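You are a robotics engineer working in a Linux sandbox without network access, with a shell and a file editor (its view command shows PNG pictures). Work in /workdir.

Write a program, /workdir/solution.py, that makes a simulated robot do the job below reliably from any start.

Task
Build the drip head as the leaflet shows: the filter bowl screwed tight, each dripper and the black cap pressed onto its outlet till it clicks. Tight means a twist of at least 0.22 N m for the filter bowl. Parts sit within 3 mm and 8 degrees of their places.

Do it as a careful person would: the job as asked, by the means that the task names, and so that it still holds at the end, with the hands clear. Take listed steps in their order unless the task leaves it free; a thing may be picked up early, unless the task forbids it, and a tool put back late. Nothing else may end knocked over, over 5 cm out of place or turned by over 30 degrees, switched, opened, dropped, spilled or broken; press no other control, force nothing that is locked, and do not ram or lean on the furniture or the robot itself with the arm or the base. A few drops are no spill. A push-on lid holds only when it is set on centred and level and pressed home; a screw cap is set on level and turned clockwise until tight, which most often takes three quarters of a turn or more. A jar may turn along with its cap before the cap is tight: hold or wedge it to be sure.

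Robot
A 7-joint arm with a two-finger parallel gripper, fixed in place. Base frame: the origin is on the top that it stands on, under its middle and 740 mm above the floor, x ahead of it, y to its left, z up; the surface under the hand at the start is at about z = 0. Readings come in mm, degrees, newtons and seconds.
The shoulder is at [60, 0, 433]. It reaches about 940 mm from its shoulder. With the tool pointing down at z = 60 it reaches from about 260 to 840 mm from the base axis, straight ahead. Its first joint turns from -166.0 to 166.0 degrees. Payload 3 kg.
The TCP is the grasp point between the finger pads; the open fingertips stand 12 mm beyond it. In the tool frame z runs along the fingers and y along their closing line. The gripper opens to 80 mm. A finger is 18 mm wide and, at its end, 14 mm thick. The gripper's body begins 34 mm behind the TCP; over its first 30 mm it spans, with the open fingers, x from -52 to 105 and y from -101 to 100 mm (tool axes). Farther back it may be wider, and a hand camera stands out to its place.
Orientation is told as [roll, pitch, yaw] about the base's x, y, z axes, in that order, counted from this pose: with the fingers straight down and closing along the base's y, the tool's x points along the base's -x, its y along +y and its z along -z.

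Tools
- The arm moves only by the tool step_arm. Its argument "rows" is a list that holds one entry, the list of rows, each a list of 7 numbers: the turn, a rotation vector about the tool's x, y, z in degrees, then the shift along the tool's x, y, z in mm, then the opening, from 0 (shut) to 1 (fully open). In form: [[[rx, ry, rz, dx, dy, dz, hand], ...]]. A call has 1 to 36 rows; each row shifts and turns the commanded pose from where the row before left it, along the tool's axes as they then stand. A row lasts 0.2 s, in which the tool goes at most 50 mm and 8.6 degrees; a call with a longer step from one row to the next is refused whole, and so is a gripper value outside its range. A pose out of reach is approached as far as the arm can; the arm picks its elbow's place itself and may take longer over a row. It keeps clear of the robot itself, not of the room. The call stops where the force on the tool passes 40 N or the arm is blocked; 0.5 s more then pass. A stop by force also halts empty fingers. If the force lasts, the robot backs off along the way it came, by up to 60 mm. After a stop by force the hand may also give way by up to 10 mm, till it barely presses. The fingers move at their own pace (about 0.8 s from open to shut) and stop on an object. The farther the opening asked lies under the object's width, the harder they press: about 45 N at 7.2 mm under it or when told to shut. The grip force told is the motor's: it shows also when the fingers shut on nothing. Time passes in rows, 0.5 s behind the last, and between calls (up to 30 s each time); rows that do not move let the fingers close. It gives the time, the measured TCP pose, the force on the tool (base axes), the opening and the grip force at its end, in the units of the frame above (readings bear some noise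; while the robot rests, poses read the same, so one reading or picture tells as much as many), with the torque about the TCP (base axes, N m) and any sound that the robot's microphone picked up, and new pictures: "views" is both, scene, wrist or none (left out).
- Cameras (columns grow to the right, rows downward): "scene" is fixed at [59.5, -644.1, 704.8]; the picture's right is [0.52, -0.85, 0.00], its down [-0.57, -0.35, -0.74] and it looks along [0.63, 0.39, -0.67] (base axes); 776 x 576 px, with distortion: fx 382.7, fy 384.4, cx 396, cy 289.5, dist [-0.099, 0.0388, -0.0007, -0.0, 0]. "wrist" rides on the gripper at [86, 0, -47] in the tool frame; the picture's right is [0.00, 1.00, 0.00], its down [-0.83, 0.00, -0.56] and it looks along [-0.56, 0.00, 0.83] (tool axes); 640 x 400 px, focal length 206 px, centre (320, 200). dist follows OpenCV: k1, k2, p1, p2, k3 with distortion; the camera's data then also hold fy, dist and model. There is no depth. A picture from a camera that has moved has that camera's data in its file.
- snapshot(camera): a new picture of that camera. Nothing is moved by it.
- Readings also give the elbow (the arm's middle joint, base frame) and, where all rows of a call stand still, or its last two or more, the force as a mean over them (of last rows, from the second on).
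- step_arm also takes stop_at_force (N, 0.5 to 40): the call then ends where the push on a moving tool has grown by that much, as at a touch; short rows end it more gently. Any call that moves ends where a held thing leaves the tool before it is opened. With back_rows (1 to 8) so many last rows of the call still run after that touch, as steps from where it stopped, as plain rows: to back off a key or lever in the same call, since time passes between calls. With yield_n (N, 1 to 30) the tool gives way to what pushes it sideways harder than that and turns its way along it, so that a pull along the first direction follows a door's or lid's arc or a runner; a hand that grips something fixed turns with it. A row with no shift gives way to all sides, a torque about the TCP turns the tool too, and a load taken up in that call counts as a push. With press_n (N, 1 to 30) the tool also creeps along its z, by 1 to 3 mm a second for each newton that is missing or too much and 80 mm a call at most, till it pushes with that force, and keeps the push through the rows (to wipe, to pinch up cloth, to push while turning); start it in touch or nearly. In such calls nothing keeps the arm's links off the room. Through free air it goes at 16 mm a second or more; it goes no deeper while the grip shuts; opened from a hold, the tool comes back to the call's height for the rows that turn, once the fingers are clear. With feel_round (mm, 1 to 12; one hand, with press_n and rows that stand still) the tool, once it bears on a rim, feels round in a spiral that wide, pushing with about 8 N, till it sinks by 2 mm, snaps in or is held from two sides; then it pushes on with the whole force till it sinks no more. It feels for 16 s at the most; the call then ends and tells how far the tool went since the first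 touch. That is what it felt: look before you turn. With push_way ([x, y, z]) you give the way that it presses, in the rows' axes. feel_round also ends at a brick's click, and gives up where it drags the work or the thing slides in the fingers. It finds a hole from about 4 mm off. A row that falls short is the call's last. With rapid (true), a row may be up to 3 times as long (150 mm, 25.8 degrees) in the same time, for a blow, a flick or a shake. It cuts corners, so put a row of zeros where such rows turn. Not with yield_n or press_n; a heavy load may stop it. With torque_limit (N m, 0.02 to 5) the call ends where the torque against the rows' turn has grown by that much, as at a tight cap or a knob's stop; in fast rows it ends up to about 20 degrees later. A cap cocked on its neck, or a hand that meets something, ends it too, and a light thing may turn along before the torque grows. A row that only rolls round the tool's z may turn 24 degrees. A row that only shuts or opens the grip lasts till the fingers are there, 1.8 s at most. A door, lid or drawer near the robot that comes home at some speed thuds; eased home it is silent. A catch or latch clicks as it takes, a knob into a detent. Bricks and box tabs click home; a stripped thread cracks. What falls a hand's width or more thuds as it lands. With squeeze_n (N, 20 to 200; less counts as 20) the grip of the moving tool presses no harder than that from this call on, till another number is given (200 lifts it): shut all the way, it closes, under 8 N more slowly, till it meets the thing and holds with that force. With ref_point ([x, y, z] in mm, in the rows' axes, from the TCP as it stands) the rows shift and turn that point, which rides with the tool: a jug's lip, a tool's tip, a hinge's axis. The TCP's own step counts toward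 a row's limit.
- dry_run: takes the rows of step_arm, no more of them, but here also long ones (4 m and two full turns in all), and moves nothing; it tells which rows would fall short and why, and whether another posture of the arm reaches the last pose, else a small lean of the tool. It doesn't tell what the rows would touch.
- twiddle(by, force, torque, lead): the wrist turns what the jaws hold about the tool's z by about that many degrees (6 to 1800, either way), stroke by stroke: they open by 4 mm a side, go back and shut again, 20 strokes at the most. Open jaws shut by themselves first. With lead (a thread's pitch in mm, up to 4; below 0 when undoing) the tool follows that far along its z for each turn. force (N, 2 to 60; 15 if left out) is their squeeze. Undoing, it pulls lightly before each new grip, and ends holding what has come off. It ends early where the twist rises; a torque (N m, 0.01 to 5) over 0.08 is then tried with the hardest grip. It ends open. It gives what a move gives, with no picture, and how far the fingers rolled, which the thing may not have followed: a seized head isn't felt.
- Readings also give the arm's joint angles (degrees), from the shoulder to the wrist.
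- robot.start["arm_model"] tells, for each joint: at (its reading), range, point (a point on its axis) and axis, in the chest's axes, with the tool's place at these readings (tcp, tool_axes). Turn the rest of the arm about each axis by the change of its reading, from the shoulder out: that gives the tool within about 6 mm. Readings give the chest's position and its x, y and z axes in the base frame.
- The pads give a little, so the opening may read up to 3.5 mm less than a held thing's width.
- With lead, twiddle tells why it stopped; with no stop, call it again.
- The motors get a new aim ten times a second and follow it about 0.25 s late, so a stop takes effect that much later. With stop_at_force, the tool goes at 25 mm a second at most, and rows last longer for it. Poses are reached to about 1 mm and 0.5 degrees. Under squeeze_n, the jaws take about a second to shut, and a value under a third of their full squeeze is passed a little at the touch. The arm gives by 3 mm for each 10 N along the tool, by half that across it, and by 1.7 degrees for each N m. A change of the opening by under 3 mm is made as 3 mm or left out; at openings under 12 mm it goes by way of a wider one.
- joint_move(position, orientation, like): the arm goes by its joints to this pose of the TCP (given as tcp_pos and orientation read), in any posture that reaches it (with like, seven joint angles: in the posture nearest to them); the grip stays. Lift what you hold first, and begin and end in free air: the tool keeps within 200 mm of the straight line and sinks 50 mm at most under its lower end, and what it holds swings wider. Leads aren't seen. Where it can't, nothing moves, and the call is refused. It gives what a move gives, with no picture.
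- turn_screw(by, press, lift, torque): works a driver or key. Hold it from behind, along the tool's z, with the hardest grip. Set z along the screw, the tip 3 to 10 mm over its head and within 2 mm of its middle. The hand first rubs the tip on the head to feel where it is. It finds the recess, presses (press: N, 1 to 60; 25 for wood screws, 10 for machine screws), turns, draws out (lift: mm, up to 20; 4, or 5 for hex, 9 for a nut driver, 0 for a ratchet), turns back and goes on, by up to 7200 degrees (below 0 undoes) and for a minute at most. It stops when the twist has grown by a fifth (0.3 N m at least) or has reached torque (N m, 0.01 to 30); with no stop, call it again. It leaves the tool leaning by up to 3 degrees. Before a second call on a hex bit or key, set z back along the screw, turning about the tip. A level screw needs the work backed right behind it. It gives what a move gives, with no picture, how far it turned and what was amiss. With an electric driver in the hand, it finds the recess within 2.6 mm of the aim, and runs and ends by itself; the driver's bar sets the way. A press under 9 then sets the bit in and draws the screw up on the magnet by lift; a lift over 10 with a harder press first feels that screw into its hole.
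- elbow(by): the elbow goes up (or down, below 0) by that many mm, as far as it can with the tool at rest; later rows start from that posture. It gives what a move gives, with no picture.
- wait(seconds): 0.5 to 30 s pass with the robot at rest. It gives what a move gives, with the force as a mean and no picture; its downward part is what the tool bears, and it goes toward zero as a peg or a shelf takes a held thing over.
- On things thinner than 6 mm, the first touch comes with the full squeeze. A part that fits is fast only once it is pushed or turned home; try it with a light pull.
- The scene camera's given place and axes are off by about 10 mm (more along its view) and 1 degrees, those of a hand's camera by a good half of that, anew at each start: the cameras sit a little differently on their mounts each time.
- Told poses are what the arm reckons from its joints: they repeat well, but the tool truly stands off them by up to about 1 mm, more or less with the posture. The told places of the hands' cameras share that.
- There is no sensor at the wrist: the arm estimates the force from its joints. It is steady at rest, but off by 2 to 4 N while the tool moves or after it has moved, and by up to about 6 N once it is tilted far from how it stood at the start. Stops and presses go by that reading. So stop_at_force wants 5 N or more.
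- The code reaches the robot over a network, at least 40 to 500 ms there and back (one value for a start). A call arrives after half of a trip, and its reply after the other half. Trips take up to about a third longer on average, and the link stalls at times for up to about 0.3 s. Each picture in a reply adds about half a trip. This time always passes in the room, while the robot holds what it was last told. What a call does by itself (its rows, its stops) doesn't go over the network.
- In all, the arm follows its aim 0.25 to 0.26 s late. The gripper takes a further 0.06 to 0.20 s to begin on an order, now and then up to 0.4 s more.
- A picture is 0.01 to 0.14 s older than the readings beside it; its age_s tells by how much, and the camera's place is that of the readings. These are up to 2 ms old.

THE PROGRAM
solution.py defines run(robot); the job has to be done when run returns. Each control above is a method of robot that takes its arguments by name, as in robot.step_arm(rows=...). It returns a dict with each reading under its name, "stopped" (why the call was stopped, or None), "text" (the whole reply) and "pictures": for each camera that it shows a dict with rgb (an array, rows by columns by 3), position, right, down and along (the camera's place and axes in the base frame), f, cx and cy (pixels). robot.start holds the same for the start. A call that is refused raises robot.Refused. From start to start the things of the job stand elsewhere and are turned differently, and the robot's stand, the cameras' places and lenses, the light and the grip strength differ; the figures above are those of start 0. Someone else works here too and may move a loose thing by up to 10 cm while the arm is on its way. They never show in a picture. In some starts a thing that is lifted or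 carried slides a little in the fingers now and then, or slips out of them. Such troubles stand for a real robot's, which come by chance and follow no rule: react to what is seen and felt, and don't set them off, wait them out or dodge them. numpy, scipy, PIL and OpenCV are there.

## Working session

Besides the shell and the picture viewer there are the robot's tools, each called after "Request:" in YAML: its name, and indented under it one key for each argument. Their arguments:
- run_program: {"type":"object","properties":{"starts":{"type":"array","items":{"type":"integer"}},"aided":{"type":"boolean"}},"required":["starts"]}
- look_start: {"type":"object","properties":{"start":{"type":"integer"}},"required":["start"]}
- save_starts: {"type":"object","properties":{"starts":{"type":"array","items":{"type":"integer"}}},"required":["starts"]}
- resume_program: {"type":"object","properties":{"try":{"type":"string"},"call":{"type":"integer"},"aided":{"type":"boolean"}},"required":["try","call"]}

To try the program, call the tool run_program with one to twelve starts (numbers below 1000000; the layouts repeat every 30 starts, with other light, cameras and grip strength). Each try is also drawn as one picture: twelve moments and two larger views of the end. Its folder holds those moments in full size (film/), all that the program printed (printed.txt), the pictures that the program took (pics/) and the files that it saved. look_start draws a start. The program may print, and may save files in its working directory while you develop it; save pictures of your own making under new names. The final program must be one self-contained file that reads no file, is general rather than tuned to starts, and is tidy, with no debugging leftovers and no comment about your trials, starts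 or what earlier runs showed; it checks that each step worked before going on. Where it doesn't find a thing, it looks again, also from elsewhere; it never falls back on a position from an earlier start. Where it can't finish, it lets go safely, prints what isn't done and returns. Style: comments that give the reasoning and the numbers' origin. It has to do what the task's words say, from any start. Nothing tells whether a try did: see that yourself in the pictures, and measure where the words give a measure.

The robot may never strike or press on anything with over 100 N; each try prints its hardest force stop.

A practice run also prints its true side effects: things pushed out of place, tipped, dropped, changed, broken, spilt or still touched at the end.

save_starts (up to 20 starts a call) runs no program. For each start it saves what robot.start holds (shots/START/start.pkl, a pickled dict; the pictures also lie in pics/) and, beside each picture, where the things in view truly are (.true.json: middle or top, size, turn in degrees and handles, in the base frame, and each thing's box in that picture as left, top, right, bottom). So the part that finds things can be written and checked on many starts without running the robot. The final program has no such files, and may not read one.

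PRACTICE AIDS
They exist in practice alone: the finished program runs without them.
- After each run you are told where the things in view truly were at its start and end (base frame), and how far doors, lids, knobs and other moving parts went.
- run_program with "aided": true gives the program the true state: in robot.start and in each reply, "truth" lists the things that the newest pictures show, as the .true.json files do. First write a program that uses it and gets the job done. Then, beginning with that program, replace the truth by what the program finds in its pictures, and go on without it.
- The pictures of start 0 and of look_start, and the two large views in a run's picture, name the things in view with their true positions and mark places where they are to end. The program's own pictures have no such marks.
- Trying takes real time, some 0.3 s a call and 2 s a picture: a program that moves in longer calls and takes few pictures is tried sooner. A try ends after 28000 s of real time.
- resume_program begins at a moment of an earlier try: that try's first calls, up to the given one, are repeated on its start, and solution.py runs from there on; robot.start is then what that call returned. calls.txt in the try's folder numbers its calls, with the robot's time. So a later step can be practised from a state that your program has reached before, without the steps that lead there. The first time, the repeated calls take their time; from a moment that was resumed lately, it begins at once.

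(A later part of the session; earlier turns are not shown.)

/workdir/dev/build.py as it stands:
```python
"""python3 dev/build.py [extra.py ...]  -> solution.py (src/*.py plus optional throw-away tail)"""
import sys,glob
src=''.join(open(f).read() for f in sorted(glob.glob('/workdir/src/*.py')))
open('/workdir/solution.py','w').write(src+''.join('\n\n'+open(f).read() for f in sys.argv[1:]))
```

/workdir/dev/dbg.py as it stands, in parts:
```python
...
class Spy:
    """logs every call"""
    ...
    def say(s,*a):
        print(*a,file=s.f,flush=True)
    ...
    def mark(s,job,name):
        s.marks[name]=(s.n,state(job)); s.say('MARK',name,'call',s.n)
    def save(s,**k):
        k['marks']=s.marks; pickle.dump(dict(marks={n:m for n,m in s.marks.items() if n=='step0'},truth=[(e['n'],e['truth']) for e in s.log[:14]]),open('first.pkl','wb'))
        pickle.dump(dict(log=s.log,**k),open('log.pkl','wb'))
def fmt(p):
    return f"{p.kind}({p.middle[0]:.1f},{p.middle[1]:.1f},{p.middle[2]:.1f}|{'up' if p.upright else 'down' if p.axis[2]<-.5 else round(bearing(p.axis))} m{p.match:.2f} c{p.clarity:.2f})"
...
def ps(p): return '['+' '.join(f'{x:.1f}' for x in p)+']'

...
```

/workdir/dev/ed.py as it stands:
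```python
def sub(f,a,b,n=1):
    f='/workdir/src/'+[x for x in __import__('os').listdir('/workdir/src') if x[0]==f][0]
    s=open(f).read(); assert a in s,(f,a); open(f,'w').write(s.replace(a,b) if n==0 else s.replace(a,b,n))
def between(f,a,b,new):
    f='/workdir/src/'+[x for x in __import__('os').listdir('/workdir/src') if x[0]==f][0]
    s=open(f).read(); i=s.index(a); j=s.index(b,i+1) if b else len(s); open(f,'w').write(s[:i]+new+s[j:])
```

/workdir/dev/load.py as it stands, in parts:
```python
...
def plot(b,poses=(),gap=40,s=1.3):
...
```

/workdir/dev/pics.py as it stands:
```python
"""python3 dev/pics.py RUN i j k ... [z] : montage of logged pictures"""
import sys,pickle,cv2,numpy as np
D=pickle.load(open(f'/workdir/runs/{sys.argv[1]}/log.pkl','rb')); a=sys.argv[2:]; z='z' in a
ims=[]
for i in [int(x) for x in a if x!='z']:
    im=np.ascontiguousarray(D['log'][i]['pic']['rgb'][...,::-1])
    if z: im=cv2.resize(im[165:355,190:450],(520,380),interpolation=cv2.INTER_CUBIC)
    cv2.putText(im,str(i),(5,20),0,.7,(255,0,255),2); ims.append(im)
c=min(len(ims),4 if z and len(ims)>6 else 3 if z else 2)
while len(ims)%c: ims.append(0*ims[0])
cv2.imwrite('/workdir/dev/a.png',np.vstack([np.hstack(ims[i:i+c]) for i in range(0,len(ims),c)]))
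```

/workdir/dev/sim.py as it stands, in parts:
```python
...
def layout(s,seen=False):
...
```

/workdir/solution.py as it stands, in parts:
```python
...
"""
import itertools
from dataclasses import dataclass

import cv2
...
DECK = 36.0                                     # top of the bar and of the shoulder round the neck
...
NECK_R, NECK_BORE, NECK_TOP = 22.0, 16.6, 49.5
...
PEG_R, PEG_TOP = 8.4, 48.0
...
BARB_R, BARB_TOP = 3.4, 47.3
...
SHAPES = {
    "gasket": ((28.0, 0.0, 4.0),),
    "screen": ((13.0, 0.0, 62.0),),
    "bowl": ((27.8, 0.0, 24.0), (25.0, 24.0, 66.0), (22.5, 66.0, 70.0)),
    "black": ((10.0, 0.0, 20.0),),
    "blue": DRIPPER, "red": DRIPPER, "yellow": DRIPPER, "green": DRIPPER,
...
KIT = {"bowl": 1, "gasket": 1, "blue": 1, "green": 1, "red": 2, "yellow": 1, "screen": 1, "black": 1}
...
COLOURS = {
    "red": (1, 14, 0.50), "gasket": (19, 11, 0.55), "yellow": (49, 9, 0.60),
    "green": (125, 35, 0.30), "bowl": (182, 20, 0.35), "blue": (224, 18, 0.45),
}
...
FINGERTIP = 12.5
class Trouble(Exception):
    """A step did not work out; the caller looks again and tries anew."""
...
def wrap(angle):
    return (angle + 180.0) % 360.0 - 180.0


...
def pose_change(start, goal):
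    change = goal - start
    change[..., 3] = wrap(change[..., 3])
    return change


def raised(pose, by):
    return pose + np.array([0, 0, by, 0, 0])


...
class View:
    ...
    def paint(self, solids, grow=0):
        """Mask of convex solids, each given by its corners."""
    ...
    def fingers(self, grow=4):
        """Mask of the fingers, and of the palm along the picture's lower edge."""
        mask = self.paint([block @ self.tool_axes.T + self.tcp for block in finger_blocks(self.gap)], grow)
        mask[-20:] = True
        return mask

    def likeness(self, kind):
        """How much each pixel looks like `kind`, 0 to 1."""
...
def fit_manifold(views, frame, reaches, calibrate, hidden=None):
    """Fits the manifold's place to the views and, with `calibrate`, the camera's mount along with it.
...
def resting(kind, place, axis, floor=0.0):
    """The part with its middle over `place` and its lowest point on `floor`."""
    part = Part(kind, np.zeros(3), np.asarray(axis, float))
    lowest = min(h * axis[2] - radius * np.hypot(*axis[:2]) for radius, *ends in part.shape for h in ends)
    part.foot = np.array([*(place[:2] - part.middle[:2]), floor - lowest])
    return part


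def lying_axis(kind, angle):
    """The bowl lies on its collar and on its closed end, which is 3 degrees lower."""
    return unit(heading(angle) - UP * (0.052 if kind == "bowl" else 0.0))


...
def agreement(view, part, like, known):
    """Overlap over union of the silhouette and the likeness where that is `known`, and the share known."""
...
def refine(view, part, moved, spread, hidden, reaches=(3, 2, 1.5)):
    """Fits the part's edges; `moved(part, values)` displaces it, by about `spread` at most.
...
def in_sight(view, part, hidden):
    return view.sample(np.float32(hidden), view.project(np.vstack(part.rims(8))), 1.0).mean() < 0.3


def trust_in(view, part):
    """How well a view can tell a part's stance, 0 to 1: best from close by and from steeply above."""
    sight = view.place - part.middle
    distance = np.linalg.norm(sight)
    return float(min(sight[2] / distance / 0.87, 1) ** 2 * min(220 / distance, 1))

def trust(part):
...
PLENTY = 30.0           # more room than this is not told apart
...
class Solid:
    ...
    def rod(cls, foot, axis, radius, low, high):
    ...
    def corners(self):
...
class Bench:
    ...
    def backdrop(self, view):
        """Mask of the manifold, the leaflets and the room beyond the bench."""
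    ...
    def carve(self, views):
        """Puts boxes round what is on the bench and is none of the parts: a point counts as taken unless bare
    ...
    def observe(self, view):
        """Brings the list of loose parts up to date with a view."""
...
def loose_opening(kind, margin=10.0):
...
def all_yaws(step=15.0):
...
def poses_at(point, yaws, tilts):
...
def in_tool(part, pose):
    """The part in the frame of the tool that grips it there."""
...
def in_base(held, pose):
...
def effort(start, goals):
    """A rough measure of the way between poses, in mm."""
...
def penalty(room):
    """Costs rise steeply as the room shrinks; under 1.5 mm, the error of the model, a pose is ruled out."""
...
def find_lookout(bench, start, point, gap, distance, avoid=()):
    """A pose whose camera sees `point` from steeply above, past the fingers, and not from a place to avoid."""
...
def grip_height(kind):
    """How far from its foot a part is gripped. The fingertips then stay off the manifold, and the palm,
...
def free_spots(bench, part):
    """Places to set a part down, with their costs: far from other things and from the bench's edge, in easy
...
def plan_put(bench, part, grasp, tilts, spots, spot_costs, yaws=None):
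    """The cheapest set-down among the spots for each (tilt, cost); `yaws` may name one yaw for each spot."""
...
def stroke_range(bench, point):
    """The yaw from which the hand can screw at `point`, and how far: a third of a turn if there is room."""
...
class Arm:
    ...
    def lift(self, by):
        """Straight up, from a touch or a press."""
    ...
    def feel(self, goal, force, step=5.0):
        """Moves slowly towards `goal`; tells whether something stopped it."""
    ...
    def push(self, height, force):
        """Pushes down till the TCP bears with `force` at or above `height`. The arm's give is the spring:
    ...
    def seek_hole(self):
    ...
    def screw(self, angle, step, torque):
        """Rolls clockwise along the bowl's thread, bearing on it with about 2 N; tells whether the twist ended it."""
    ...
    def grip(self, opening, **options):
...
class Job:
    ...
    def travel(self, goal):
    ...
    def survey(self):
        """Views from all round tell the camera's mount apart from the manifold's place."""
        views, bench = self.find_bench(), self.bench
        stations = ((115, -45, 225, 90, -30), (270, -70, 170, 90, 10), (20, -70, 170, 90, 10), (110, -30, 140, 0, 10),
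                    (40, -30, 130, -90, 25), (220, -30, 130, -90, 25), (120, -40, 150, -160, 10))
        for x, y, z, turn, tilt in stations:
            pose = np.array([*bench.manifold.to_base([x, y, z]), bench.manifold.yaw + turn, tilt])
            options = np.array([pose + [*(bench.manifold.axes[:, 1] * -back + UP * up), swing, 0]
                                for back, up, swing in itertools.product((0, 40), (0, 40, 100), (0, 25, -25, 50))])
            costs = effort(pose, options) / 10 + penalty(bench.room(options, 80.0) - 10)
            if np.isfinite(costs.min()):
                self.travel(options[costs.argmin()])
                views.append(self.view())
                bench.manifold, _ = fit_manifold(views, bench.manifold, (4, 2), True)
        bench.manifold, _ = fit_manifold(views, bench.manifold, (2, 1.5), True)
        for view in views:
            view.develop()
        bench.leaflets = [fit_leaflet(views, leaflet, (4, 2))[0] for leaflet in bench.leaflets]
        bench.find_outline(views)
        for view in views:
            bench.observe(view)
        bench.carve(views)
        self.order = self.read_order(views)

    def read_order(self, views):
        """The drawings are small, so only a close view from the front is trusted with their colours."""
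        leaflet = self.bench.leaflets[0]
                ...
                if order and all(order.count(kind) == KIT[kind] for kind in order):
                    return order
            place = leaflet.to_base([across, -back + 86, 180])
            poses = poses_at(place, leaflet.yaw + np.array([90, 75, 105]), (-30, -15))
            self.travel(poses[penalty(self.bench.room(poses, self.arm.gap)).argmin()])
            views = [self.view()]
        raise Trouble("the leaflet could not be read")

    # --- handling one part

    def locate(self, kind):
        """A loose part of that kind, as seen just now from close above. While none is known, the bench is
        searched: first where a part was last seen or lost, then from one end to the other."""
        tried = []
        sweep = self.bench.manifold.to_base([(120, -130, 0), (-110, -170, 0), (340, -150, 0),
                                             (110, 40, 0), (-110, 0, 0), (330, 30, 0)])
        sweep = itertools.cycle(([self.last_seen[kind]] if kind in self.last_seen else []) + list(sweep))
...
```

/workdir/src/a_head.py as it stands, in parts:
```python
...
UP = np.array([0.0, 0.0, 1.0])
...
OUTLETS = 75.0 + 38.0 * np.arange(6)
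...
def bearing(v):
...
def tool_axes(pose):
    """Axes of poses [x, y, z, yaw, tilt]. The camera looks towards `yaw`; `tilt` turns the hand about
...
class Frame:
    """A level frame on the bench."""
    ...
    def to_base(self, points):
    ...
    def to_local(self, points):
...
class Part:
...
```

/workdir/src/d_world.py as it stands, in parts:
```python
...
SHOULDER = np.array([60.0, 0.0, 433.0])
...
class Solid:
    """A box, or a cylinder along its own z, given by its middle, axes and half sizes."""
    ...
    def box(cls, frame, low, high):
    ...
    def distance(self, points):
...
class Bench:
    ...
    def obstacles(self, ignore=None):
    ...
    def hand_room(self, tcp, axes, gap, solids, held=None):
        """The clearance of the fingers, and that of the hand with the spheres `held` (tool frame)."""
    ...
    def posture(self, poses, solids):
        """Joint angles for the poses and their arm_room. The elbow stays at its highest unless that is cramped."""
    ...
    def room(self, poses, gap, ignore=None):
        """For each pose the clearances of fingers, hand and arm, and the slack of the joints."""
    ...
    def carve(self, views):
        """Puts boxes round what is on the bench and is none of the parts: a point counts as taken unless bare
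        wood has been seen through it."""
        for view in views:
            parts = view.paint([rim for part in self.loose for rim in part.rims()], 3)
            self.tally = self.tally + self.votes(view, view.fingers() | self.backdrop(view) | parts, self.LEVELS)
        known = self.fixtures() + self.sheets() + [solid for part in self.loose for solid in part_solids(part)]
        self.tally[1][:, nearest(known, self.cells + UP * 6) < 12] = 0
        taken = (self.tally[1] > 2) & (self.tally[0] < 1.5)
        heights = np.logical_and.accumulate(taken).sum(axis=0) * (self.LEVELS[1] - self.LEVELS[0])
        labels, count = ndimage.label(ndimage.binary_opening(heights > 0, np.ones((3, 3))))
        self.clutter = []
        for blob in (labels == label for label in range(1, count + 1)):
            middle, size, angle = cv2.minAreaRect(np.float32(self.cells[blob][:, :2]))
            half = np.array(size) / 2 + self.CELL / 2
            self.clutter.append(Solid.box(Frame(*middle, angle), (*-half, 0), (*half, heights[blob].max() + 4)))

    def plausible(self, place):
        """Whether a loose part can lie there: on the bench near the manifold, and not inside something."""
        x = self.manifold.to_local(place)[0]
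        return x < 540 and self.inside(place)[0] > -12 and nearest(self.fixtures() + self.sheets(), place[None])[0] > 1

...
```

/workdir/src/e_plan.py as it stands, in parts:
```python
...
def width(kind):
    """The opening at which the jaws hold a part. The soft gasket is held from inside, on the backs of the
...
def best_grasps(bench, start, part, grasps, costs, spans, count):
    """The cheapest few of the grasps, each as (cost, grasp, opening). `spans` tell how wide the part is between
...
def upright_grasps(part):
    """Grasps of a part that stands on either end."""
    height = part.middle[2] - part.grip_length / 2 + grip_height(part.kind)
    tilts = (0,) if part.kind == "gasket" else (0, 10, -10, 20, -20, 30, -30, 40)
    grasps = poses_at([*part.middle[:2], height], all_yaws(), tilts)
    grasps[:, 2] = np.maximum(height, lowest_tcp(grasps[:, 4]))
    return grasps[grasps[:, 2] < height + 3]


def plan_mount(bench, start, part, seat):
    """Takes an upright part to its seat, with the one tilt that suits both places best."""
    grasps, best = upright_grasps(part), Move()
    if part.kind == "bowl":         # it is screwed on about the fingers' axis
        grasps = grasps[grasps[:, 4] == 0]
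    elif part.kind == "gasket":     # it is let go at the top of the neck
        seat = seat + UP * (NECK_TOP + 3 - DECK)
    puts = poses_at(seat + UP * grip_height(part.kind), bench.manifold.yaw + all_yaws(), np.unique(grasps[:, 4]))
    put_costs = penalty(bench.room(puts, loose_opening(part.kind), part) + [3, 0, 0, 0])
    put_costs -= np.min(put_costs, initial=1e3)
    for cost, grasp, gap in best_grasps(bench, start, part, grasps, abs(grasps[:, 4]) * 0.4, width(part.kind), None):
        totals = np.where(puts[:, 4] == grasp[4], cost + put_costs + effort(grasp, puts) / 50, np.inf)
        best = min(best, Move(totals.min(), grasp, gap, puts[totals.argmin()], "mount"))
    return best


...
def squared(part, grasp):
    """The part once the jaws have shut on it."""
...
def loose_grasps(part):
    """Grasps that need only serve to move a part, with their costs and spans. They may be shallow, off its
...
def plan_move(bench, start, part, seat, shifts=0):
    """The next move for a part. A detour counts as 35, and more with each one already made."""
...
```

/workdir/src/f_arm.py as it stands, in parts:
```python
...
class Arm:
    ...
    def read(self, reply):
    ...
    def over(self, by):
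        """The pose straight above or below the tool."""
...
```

```bash
cd /workdir; cat > dev/t23.py <<'E'
__name__='x'
exec(open('/workdir/dev/sim.py').read())
np.set_printoptions(suppress=True,linewidth=150)
b=layout(int(sys.argv[1])); p=[p for p in b.loose if p.kind==sys.argv[2]][0]; print(fmt(p),b.manifold.to_local(p.middle),np.hypot(*(p.middle-SHOULDER)[:2]),bearing(p.middle-SHOULDER))
g,c,s=loose_grasps(p); r=b.room(g,0 if p.kind=='gasket' else 40,p)
for i in np.argsort(-r.min(axis=1))[:6]: print(g[i].round(),r[i].round(1))
start=np.array([*b.manifold.to_base([100,-60,200]),b.manifold.yaw+90,10])
print([(round(c),ps(g),w) for c,g,w in best_grasps(b,start,p,g,c,s,5)])
E
python3 dev/t23.py 2 gasket; python3 dev/t23.py 26 green
```

```text
gasket(836.0,-84.0,12.0|up m1.00 c0.00) [-146.31305028 -190.7293288    11.4376063 ] 780.5331511217189 -6.178064902128333
[ 836.  -84.   24. -180.    0.] [   4.6   30.  -100.  -100. ]
[ 836.  -84.   24. -165.    0.] [   3.3   30.  -100.  -100. ]
[ 836.  -84.   24. -150.    0.] [   2.2   30.  -100.  -100. ]
[ 836.  -84.   24. -135.    0.] [   2.2   30.  -100.  -100. ]
[ 836.  -84.   24. -120.    0.] [   2.2   24.5 -100.  -100. ]
[ 836.  -84.   24. -105.    0.] [   2.2   28.4 -100.  -100. ]
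[]
green(794.4,415.9,10.0|-140 m1.00 c0.00) [ 329.42183271 -238.82215202   10.31922189] 844.0256500465357 29.521406509465677
[793. 415.  19. 130.  20.] [30. -0.  0.  0.]
[793. 415.  19.  55. -20.] [30.  -0.2  0.   0. ]
[793. 415.  16.  55. -20.] [30.  -0.2  0.   0. ]
[ 793.  415.   16. -125.   20.] [30.  -0.2  0.   0. ]
[ 793.  415.   19. -125.   20.] [30.  -0.2  0.   0. ]
[793. 415.  22. 100.  20.] [30.  -0.3  0.   0. ]
[]
```

```bash
cd /workdir; cat >> dev/t23.py <<'E'
S=b.obstacles(p); j,ra=b.posture(g,S); h=b.hand_room(g[:,:3],tool_axes(g),40,S); ok=~np.isnan(j[:,0])
for i in np.flatnonzero(ok)[np.argsort(-np.minimum(h,ra)[ok].min(axis=1))][:6]: print(g[i].round(),h[i].round(1),ra[i].round())
i=np.flatnonzero(ok)[np.argmax(np.minimum(h,ra)[ok].min(axis=1))]
cv2.imwrite('dev/a.png',plot(b,[g[i]],s=1.)[250:,200:])
E
python3 dev/t23.py 26 green | tail -6
```

```text
[ 790.  412.   19. -155.   38.] [ 30.  -13.3] [-18.   6.]
[ 790.  412.   22. -155.   38.] [ 30.  -10.3] [-20.   8.]
[ 790.  412.   22. -140.   38.] [30.  -3.9] [-20.  10.]
[ 790.  412.   22. -140.   45.] [30.  -0.9] [-20.   7.]
[ 790.  412.   19. -140.   38.] [30.  -4.1] [-21.   9.]
[ 790.  412.   19. -140.   45.] [30.  -0.9] [-21.   6.]
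```

View /workdir/dev/a.png

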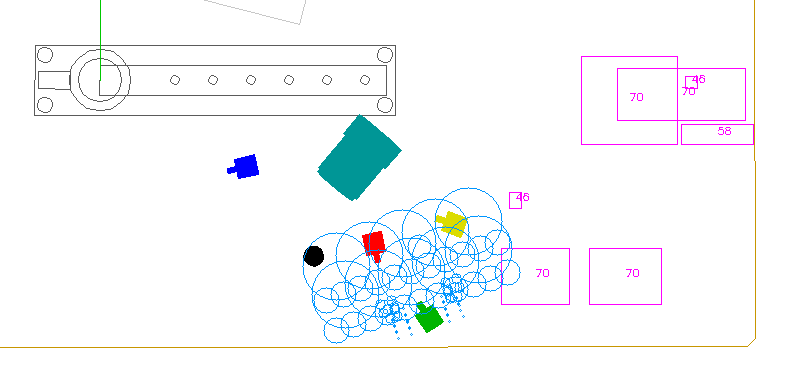

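```bash
cd /workdir; python3 dev/pics.py 035_start26 1 4 8 9
```

```text
(no output)
```

View /workdir/dev/a.png

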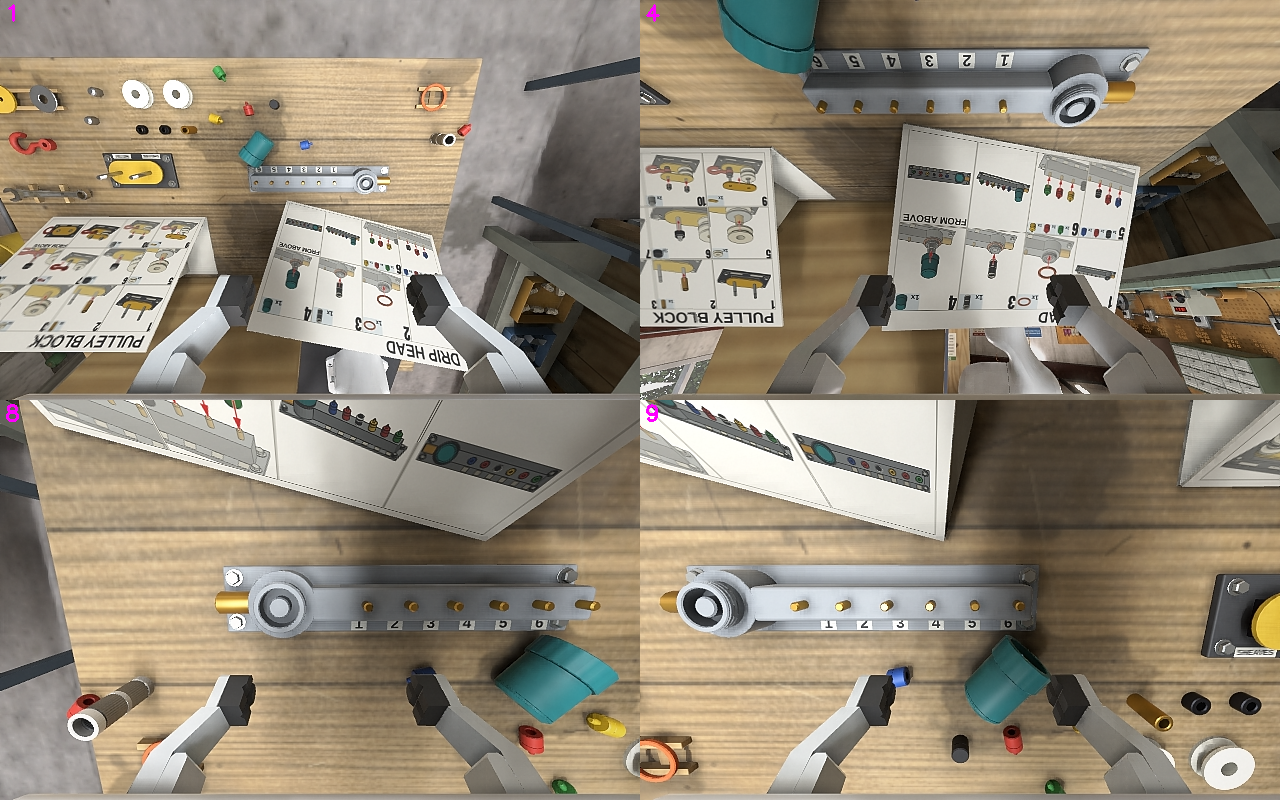

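```bash
cd /workdir; cat > /tmp/p.py <<'E'
exec(open('/workdir/dev/ed.py').read())
between('d','        heights = np.logical_and','    def plausible','''        heights = np.logical_and.accumulate(taken).sum(axis=0) * (self.LEVELS[1] - self.LEVELS[0])
        heights *= ndimage.binary_opening(heights > 0, np.ones((2, 2)))
        self.clutter = []
        for floor, ceiling in ((0, 24), (24, 36), (36, 48), (48, 66)):
            labels, count = ndimage.label(heights > floor, np.ones((3, 3)))
            for blob in (labels == label for label in range(1, count + 1)):
                middle, size, angle = cv2.minAreaRect(np.float32(self.cells[blob][:, :2]))
                half, top = np.array(size) / 2 + self.CELL, min(heights[blob].max(), ceiling) + 2
                self.clutter.append(Solid.box(Frame(*middle, angle), (*-half, 0), (*half, top)))

''')
sub('e','tilts = (0,) if part.kind == "gasket"','tilts = (0, 3, 6, 9) if part.kind == "gasket"')
sub('e','grasps, abs(grasps[:, 4]) * 0.4, width(part.kind), None):','grasps, leaning, width(part.kind), None):')
sub('e','''    for cost, grasp, gap in best_grasps(bench, start, part, grasps, leaning''','''    leaning = abs(grasps[:, 4]) * (4.0 if part.kind == "gasket" else 0.4)   # its shallow grip bears little tilt
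    for cost, grasp, gap in best_grasps(bench, start, part, grasps, leaning''')
E
python3 /tmp/p.py; cat > dev/t24.py <<'E'
__name__='x'
exec(open('/workdir/dev/sim.py').read())
for s in map(int,sys.argv[1:]):
    b=layout(s); m=b.manifold; pose=np.array([*m.to_base([100,-60,200]),m.yaw+90,10]); o=[]
    cl=[f"{m.to_local(c.middle)[:2].round()}{(2*c.half).round()}" for c in b.clutter if m.to_local(c.middle)[0]<390 and min(np.linalg.norm((p.middle-c.middle)[:2]) for p in b.loose)>25]
    kit=[round(max([2*c.half[2] for c in b.clutter if c.distance(m.to_base([x,-120,5]))<6]+[0])) for x in (415,470,520)]
    steps=[('gasket',0,36),('screen',0,36),('bowl',0,40)]+[(k,x,36) for k,x in zip(('blue','red','black','yellow','red','green'),OUTLETS)]
    for k,x,z in steps:
        part=[p for p in b.loose if p.kind==k][0]; seat=m.to_base([x,0,z])
        a=plan_move(b,pose,part,seat)
        if a.cost>85:
            f=b.fitted; b.fitted=[]; c=plan_move(b,pose,part,seat); b.fitted=f
            o.append(f'{k} {a.cost:.0f}>{c.cost:.0f} {b.room(a.grasp,a.gap,part)[0].round() if a.gap else ""}')
        b.loose.remove(part); b.fitted.append(Part(k,seat,UP))
    print(s,kit,*cl,'|',*o)
E
export OMP_NUM_THREADS=1; python3 dev/t24.py 0 1 2 3 4 5 6 7 8 9 10 11 13 14 15 > /tmp/s1 & python3 dev/t24.py $(seq 16 29) > /tmp/s2; wait; cat /tmp/s1 /tmp/s2; grep -h "screen foot" runs/03*/log.txt | tr '\n' ' '
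```

```text
0 [50, 14, 0] |
1 [44, 0, 0] |
2 [50, 0, 0] |
3 [44, 0, 0] [-152.   14.][16. 28. 26.] [-149.   15.][28. 11. 38.] |
4 [50, 0, 0] |
5 [50, 0, 0] |
6 [44, 0, 0] | red 120>120 [ 4. 16. 15. 30.]
7 [44, 0, 0] |
8 [44, 0, 0] |
9 [44, 14, 0] | yellow 143>140 [ 6. 14. 30. 30.]
10 [44, 0, 0] |
11 [44, 0, 0] | green 122>111 [ 3. 17. 30. 30.]
13 [44, 0, 0] | red 98>95 [30. 25. 12. 17.]
14 [44, 0, 0] | yellow 130>118 [ 4. 10. 30. 21.]
15 [44, 0, 0] |
16 [44, 0, 0] | blue 95>95 [22. 15. 18. 12.] yellow 95>94 [ 3. 17. 30. 21.]
17 [44, 0, 0] | yellow 87>79 [ 5. 13. 30. 30.]
18 [44, 0, 0] |
19 [44, 0, 0] | blue 94>90 [ 4. 18. 30. 30.] red 88>82 [ 8. 18. 30. 29.]
20 [50, 20, 20] |
21 [44, 0, 0] | bowl 96>96 [ 4. 19. 30. 30.]
22 [44, 14, 0] |
23 [44, 0, 0] |
24 [44, 0, 0] | green 129>128 [20. 18. 10. 16.]
25 [44, 20, 0] | blue 98>98 [ 4.  8. 30. 30.] red 120>120 [30. 13. 21. 19.]
26 [44, 20, 0] | green inf>inf 
27 [44, 0, 0] | blue 89>84 [ 9. 12. 30. 30.]
28 [44, 0, 0] | yellow 94>94 [26.  9. 18. 15.]
29 [44, 0, 0] | green 94>82 [27. 21. 30. 30.]
screen foot 36.8 screen foot 35.8 screen foot 35.8 screen foot 48.2 screen foot 46.7 screen foot 36.0 screen foot 48.4 screen foot 36.3 screen foot 49.6 screen foot 36.8 screen foot 49.3 screen foot 38.1 screen foot 36.3 screen foot 37.3 screen foot 35.9 screen foot 46.3 
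```

```bash
cd /workdir; cat > /tmp/p.py <<'E'
exec(open('/workdir/dev/ed.py').read())
between('g','    # --- handling one part',None,'''    # --- finding the parts

    def look_at(self, point, distance, tried):
        """A view of `point` from above, from a place that is not among those tried."""
        self.travel(find_lookout(self.bench, self.arm.pose, point, self.arm.gap, distance, tried))
        view = self.view()
        self.bench.observe(view)
        self.bench.carve([view])
        tried.append(view.place)
        return view

    def sweep(self):
        return list(self.bench.manifold.to_base([(-130, -120, 0), (100, -160, 0), (350, -170, 0),
                                                 (330, 30, 0), (110, 50, 0), (-110, 20, 0)]))

    def take_stock(self):
        """Searches the bench till all loose parts are known: the hand keeps clear only of what it knows."""
        tried = []
        for point in sorted(self.sweep(), key=lambda point: np.linalg.norm(point - self.arm.pose[:3])):
            if sum(trust(part) > 0.35 for part in self.bench.loose) + len(self.bench.fitted) < sum(KIT.values()):
                self.look_at(point, 240.0, tried)

    def chosen(self, kind):
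        """Of two parts of a kind, the one that was last dealt with."""
        place = self.last_seen.get(kind, self.bench.manifold.to_base([100, -120, 0]))
        return min((part for part in self.bench.loose if part.kind == kind), default=None,
                   key=lambda part: np.linalg.norm(part.middle - place))

    def locate(self, kind):
        """A loose part of that kind, as seen just now from close above. While none is known, the bench is
        searched: first where one was last seen or lost, then from end to end."""
        sweep, tried = itertools.cycle(([self.last_seen[kind]] if kind in self.last_seen else []) + self.sweep()), []
        for _ in range(18):
            part = self.chosen(kind)
            view = self.look_at(part.middle, 170.0, tried) if part else self.look_at(next(sweep) * [1, 1, 0], 240.0, tried)
            part = self.chosen(kind)
            if part:
                self.last_seen[kind] = part.middle
                wanted = 0.75 - 0.03 * len(tried)       # a cramped place may allow no good view
                if part.match > wanted - 0.08 and trust_in(view, part) > wanted and in_sight(view, part, view.fingers()):
                    return part
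        raise Trouble(f"the {kind} part was not found")

    # --- handling one part

    def pick(self, part, move):
        self.arm.grip(move.gap)
        self.travel(raised(move.grasp, 45))
        view = self.view()
        hidden = view.fingers() | self.bench.backdrop(view) & (view.likeness(part.kind) < 0.5 + (part.kind not in COLOURS))
        now, _ = refine(view, part, shifted_on_bench, [2, 2, 5], hidden)
        match, share = agreement(view, now, view.likeness(part.kind), np.float32(~hidden))
        self.note("hover", fmt(part), fmt(now), round(match, 2), round(share, 2))
        if share < 0.3:
            now = part
        elif match < 0.5:
            self.bench.observe(view)
            raise Trouble(f"the {part.kind} part has moved")
        grasp = move.grasp + [*(now.middle - part.middle), 0, 0]
        self.bench.missed.append(grasp)
        self.arm.move(raised(grasp, 32))
        self.arm.feel(grasp, 10.0, 4.0)
        if self.arm.pose[2] > grasp[2] + 3:
            raise Trouble(f"the hand met something over the {part.kind} part")
        self.arm.grip(width("gasket") + 4 if part.kind == "gasket" else 0.0, squeeze_n=20.0 if part.kind == "screen" else 45.0)
        if not self.holds(part.kind) or move.purpose != "shift" and self.arm.gap > width(part.kind) + 3:
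            self.arm.grip(move.gap)
            raise Trouble(f"the {part.kind} part is not in the grip")
        self.bench.missed.pop()
        self.bench.loose.remove(part)
        self.held = in_tool(squared(now, grasp), self.arm.pose)
        self.arm.lift(20)
        self.check_grip()

    def holds(self, kind):
        if kind == "gasket":
            return self.arm.gap < self.arm.opening - 1.5
        return self.arm.gap > width(kind) - 6 and self.arm.reply["grasp_force"] > 3

    def check_grip(self):
        if not self.holds(self.held.kind):
            raise Trouble(f"the {self.held.kind} part slipped out")

    def release(self, lift):
        self.check_grip()
        part, self.held = in_base(self.held, self.arm.pose), None
        self.last_seen[part.kind] = part.middle
        self.arm.grip(loose_opening(part.kind) + max(self.arm.gap - width(part.kind), 0))
        self.arm.lift(lift)
        return part

    def put(self, pose):
        self.travel(raised(pose, 20))
        self.check_grip()
        self.arm.move(raised(pose, 8))
        self.arm.feel(raised(pose, -0.5), 7.0, 1.5)
        part = self.release(50)
        part = resting(part.kind, part.middle, UP if part.axis[2] > 0.7 else lying_axis(part.kind, bearing(part.axis)))
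        part.clarity = 0.45     # till a view knows better
        self.bench.loose.append(part)

    def recover(self):
        """After trouble: backs off from whatever was touched, and sets down what is still held."""
        for attempt in range(3):
            self.arm.lift(60 if self.held and self.held.kind == "bowl" else 40)
            if self.held:
                part = in_base(self.held, self.arm.pose)
                self.last_seen[part.kind] = part.middle
                if self.holds(part.kind):
                    spots, costs = free_spots(self.bench, part)
                    put, _ = plan_put(self.bench, part, self.arm.pose, [(self.arm.pose[4], 0.0)], spots[5 * attempt:], costs[5 * attempt:])
                    with suppress(Trouble):
                        if put is not None:
                            self.put(put)
                else:
                    self.held = None
            if not self.held:
                self.arm.grip(max(self.arm.opening, 20.0))
                return
        raise Trouble(f"the {self.held.kind} part could not be set down")

    def withdraw(self):
        """Leaves the hand open and clear. A part that is still held is first lowered till it rests on something."""
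        if self.held:
            self.arm.feel(self.arm.over(FINGERTIP - self.arm.pose[2]), 7.0, 4.0)
            self.arm.grip(loose_opening(self.held.kind))
        self.arm.lift(max(180 - self.arm.pose[2], 0))

    # --- fitting the parts

    def pose_for(self, foot, yaw):
        """The pose with that yaw in which the held part stands upright with its foot there."""
        tilt = np.degrees(np.arctan2(self.held.axis[0], -self.held.axis[2]))
        pose = np.array([0, 0, 0, yaw, tilt])
        pose[:3] = foot - in_base(self.held, pose).foot
        return pose

    def look_at_hold(self):
        """Fits the held part in a picture: it may have turned or slid between the pads."""
        self.check_grip()
        view = self.view()

        def moved(part, values):
            turn = Rotation.from_rotvec(view.tool_axes[:, 1] * values[3], degrees=True)
            return Part(part.kind, view.tcp + turn.apply(part.foot - view.tcp) + view.tool_axes @ values[:3],
                        turn.apply(part.axis))

        spread = [0.5, 0.5, 1.0, 0.05] if self.held.kind == "gasket" else [0.5, 0.1, 0.7, 1.5]
        part, share = refine(view, in_base(self.held, self.arm.pose), moved, spread, view.fingers(2), (6, 4, 2, 1.5))
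        self.note("hold", self.held.foot.round(1), self.held.axis.round(3), "->", in_tool(part, self.arm.pose).foot.round(1), in_tool(part, self.arm.pose).axis.round(3), round(share, 2))
        self.held = in_tool(part, self.arm.pose)
        return view

    def manifold_in(self, view, part):
        """The manifold's frame as this view shows it, past `part` and all the others."""
        rims = [rim for other in (part, *self.bench.loose, *self.bench.fitted) for rim in other.rims()]
        return fit_manifold([view], self.bench.manifold, (3, 2), False, view.paint(rims, 2))[0]

    def align(self, seat, yaw):
        """Brings the held part's foot to `seat`, a point in the manifold's frame. Part and manifold are fitted
        in the same picture, so the errors of camera and arm cancel."""
        self.travel(self.pose_for(self.bench.manifold.to_base(seat) + UP * 8, yaw))
        for _ in range(5):
            view = self.look_at_hold()
            frame = self.manifold_in(view, in_base(self.held, self.arm.pose))
            change = pose_change(self.arm.pose, self.pose_for(frame.to_base(seat), self.arm.pose[3]))
            self.note("align", (frame.origin - self.bench.manifold.origin).round(1), change.round(1))
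            self.arm.move(self.arm.aim + change)
            if np.linalg.norm(change) < 2:
                self.robot.mark(self, "hover_%s_%d" % (self.held.kind, seat[0]))
                return frame
        raise Trouble("the part does not stay put in the grip")

    def foot_height(self):
        return in_base(self.held, self.arm.pose).foot[2]

    def slip_on(self, top, yaw):
        """Slips the held part's bore over a peg whose `top` is given in the manifold's frame."""
        for _ in range(3):
            self.align(top + UP * 4, yaw)
            self.arm.feel(self.arm.over(DECK - 2 - self.foot_height()), 6.0, 1.2)
            self.note("touch", round(self.foot_height(), 1))
            if self.foot_height() > top[2] - 5:
                self.arm.seek_hole()
            self.check_grip()
            if self.foot_height() < top[2] - 5:
                return
            self.arm.lift(12)
        raise Trouble(f"the {self.held.kind} part does not go onto its place")

    def stands_proud(self, kind, seat, force):
        """Presses on the top of the part under the hand; tells how much higher that is than when it is home."""
        home = seat[2] + SHAPES[kind][-1][2] + FINGERTIP
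        self.arm.move(self.arm.over(home + 20 - self.arm.pose[2]))
        self.arm.grip(width(kind) / 3)
        self.arm.push(home, force)
        proud = self.arm.pose[2] - home
        self.note("proud", round(proud, 1))
        self.arm.lift(20)
        return proud

    def seat_gasket(self, seat, yaw):
        """The fingers cannot follow the ring down the neck from inside, so it is let go at the neck's top.
        It fits snugly, and the open fingers press it down from there."""
        frame = self.align([0, 0, NECK_TOP + 3], yaw)
        self.arm.feel(self.arm.over(-6), 5.0, 1.0)
        self.release(8)
        opening, lowest = 2 * NECK_R + 4, DECK + 4 + FINGERTIP
        poses = poses_at(frame.to_base([0, 0, lowest]), yaw + all_yaws(), (0,))
        costs = penalty(np.maximum(self.bench.room(poses, opening), [PLENTY, 0, 0, 0]))
        for turn, force in ((0, 25.0), (0, 32.0), (90, 32.0), (45, 32.0), (135, 32.0)):
            askew = abs(wrap(2 * (poses[:, 3] - yaw - turn))) / 2
            pose = poses[np.argmin(costs + askew + effort(self.arm.pose, poses) / 20)]
            pose[:3] = frame.to_base([0, 0, lowest + 16])
            self.arm.grip(opening)
            self.travel(pose)
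            self.arm.push(lowest, force)
            proud = self.arm.pose[2] - lowest
            self.arm.grip(opening + 5)      # or the pads catch on the neck on their way up
            self.arm.lift(26)
            view = self.view()
            frame = self.manifold_in(view, Part("gasket", frame.to_base(seat), UP))
            hidden = view.fingers(2) | view.paint([Solid.rod(frame.origin, UP, NECK_R, DECK + 4, NECK_TOP).corners()])
            match, _ = agreement(view, Part("gasket", frame.to_base(seat), UP), view.likeness("gasket"), np.float32(~hidden))
            self.note("gasket proud", round(proud, 1), round(match, 2))
            if proud < 1.0 and match > 0.5:
                return
        raise Trouble("the gasket does not lie flat round the neck")

    def seat_screen(self, seat, yaw):
        self.slip_on(UP * PEG_TOP, yaw)
        self.release(45)
        if abs(self.stands_proud("screen", seat, 10.0)) > 2.5:
            raise Trouble("the screen does not stand on its peg")

    def stroke(self, start, angle, step, torque):
        """Takes the bowl at `start`, turns it and lets go; tells whether the twist ended the stroke."""
        self.arm.move(start)
        self.arm.grip(0.0, squeeze_n=35.0)
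        if not self.holds("bowl"):
            raise Trouble("the bowl is not on the neck")
        stopped = self.arm.screw(angle, step, torque)
        self.note("stroke", round(wrap(start[3] - self.arm.pose[3])), stopped, self.arm.reply["ft_torque"][2])
        self.arm.grip(loose_opening("bowl", 12))
        return stopped

    def seat_bowl(self, seat, _):
        """Sets the bowl on over the screen and screws it down, which takes about 3.5 turns. A quick stroke may end
        on the arm's own friction, so only a slow one counts: 0.42 N m is the 0.22 asked and the reading's error."""
        first, sweep = stroke_range(self.bench, self.bench.manifold.to_base(seat) + UP * grip_height("bowl"))
        frame = self.align([0, 0, DECK + SHAPES["screen"][0][2] + 6], first)
        self.arm.feel(self.arm.over(NECK_TOP + 6 - self.foot_height()), 10.0, 5.0)
        self.arm.feel(self.arm.over(-12), 6.0, 1.5)
        self.note("bowl foot", round(self.foot_height(), 1))
        if self.foot_height() > NECK_TOP + 4:
            raise Trouble("the bowl does not go onto the neck")
        self.check_grip()
        self.arm.screw(sweep, 10.0, 0.3)
        self.release(0)
        start, turned = np.array([*frame.to_base(seat + UP * (grip_height("bowl") + 4)), first, 0]), sweep
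        for _ in range(int(2400 / sweep)):
            snug = self.stroke(start, sweep, 10.0, 0.3)
            turned += wrap(first - self.arm.pose[3])
            if (snug or turned > 1200) and self.stroke(start, 24.0, 0.8, 0.42):
                break
        else:
            raise Trouble("the bowl does not get tight")
        if self.stands_proud("bowl", seat, 6.0) > 2.5:
            raise Trouble("the bowl jams before it is down")

    def seat_outlet(self, seat, yaw):
        self.arm.snaps = 0
        self.slip_on(seat + UP * (BARB_TOP - DECK), yaw)
        for force in (25.0, 31.0, 37.0):    # a click takes up to 25 N, and the reading may be 4 N off
            self.arm.push(self.arm.pose[2] - self.foot_height() + DECK - 3, force)
            self.note("outlet foot", round(self.foot_height(), 1), self.arm.snaps)
            if self.arm.snaps:
                self.release(40)
                return
        raise Trouble(f"the {self.held.kind} part did not click")

    def fit(self, kind, seat):
        """Takes a part to its seat, a point in the manifold's frame, by way of the bench where it has to."""
        seating = {"gasket": self.seat_gasket, "screen": self.seat_screen, "bowl": self.seat_bowl}
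        place, shifts, troubles = self.bench.manifold.to_base(seat), 0, []
        for _ in range(16):
            try:
                self.take_stock()
                part = self.locate(kind)
                move = plan_move(self.bench, self.arm.pose, part, place, shifts)
                if move.grasp is None:
                    raise Trouble(f"no way to take the {kind} part")
                self.note("PLAN", fmt(part), ps(move.grasp), move.gap, ps(move.put), round(move.cost), move.purpose)
                self.pick(part, move)
                if move.purpose == "mount":
                    seating.get(kind, self.seat_outlet)(seat, move.put[3])
                    self.bench.fitted.append(Part(kind, place, UP))
                    return
                shifts += move.purpose == "shift"
                self.put(move.put)
            except Trouble as trouble:
                self.note("TROUBLE", trouble)
                print("T:", str(trouble)[:90])
                troubles.append(str(trouble))
                self.recover()
                if troubles.count(troubles[-1]) > 3:
                    break
        raise Trouble(troubles[-1] if troubles else f"the {kind} part could not be stood up")

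    def build(self):
        self.survey()
        self.note(*[fmt(p) for p in self.bench.loose])
        steps = [("gasket", (0, 0, DECK)), ("screen", (0, 0, DECK)), ("bowl", (0, 0, DECK + 4))]
        for kind, seat in steps + [(kind, (x, 0, DECK)) for kind, x in zip(self.order, OUTLETS)]:
            self.robot.mark(self, "step%d" % len(self.bench.fitted))
            self.fit(kind, np.array(seat, float))

    def note(self, *words):
        self.robot.say(*words)
''')
sub('g','''        self.order = self.read_order(views)
''','''        self.order = self.read_order(views)
        for point in self.sweep()[2::-1]:
            self.look_at(point, 240.0, [])
''')
sub('g','''            if np.isfinite(costs.min()):
                self.travel(options[costs.argmin()])
''','''            if np.isfinite(costs.min()):
                with suppress(Trouble):
                    self.travel(options[costs.argmin()])
''')
sub('a','import itertools\n','import itertools\nfrom contextlib import suppress\n')
E
python3 /tmp/p.py; cat > dev/full.py <<'E'
def run(robot):
    spy=Spy(robot); job=Job(spy)
    try:
        try: job.build(); print('DONE')
        except Trouble as t: print('FAIL',t)
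        if job.bench: spy.mark(job,'end')
        job.withdraw()
    except Exception: print(traceback.format_exc()[-500:])
    print('calls',spy.n,'clock',spy.last['clock'],'cpu',round(time.process_time()-spy.t0))
    spy.save()
E
python3 dev/build.py dev/dbg.py dev/full.py; python3 -m pyflakes solution.py 2>/dev/null | head; python3 -c "import ast;ast.parse(open('solution.py').read())"
```

```text
(no output)
```

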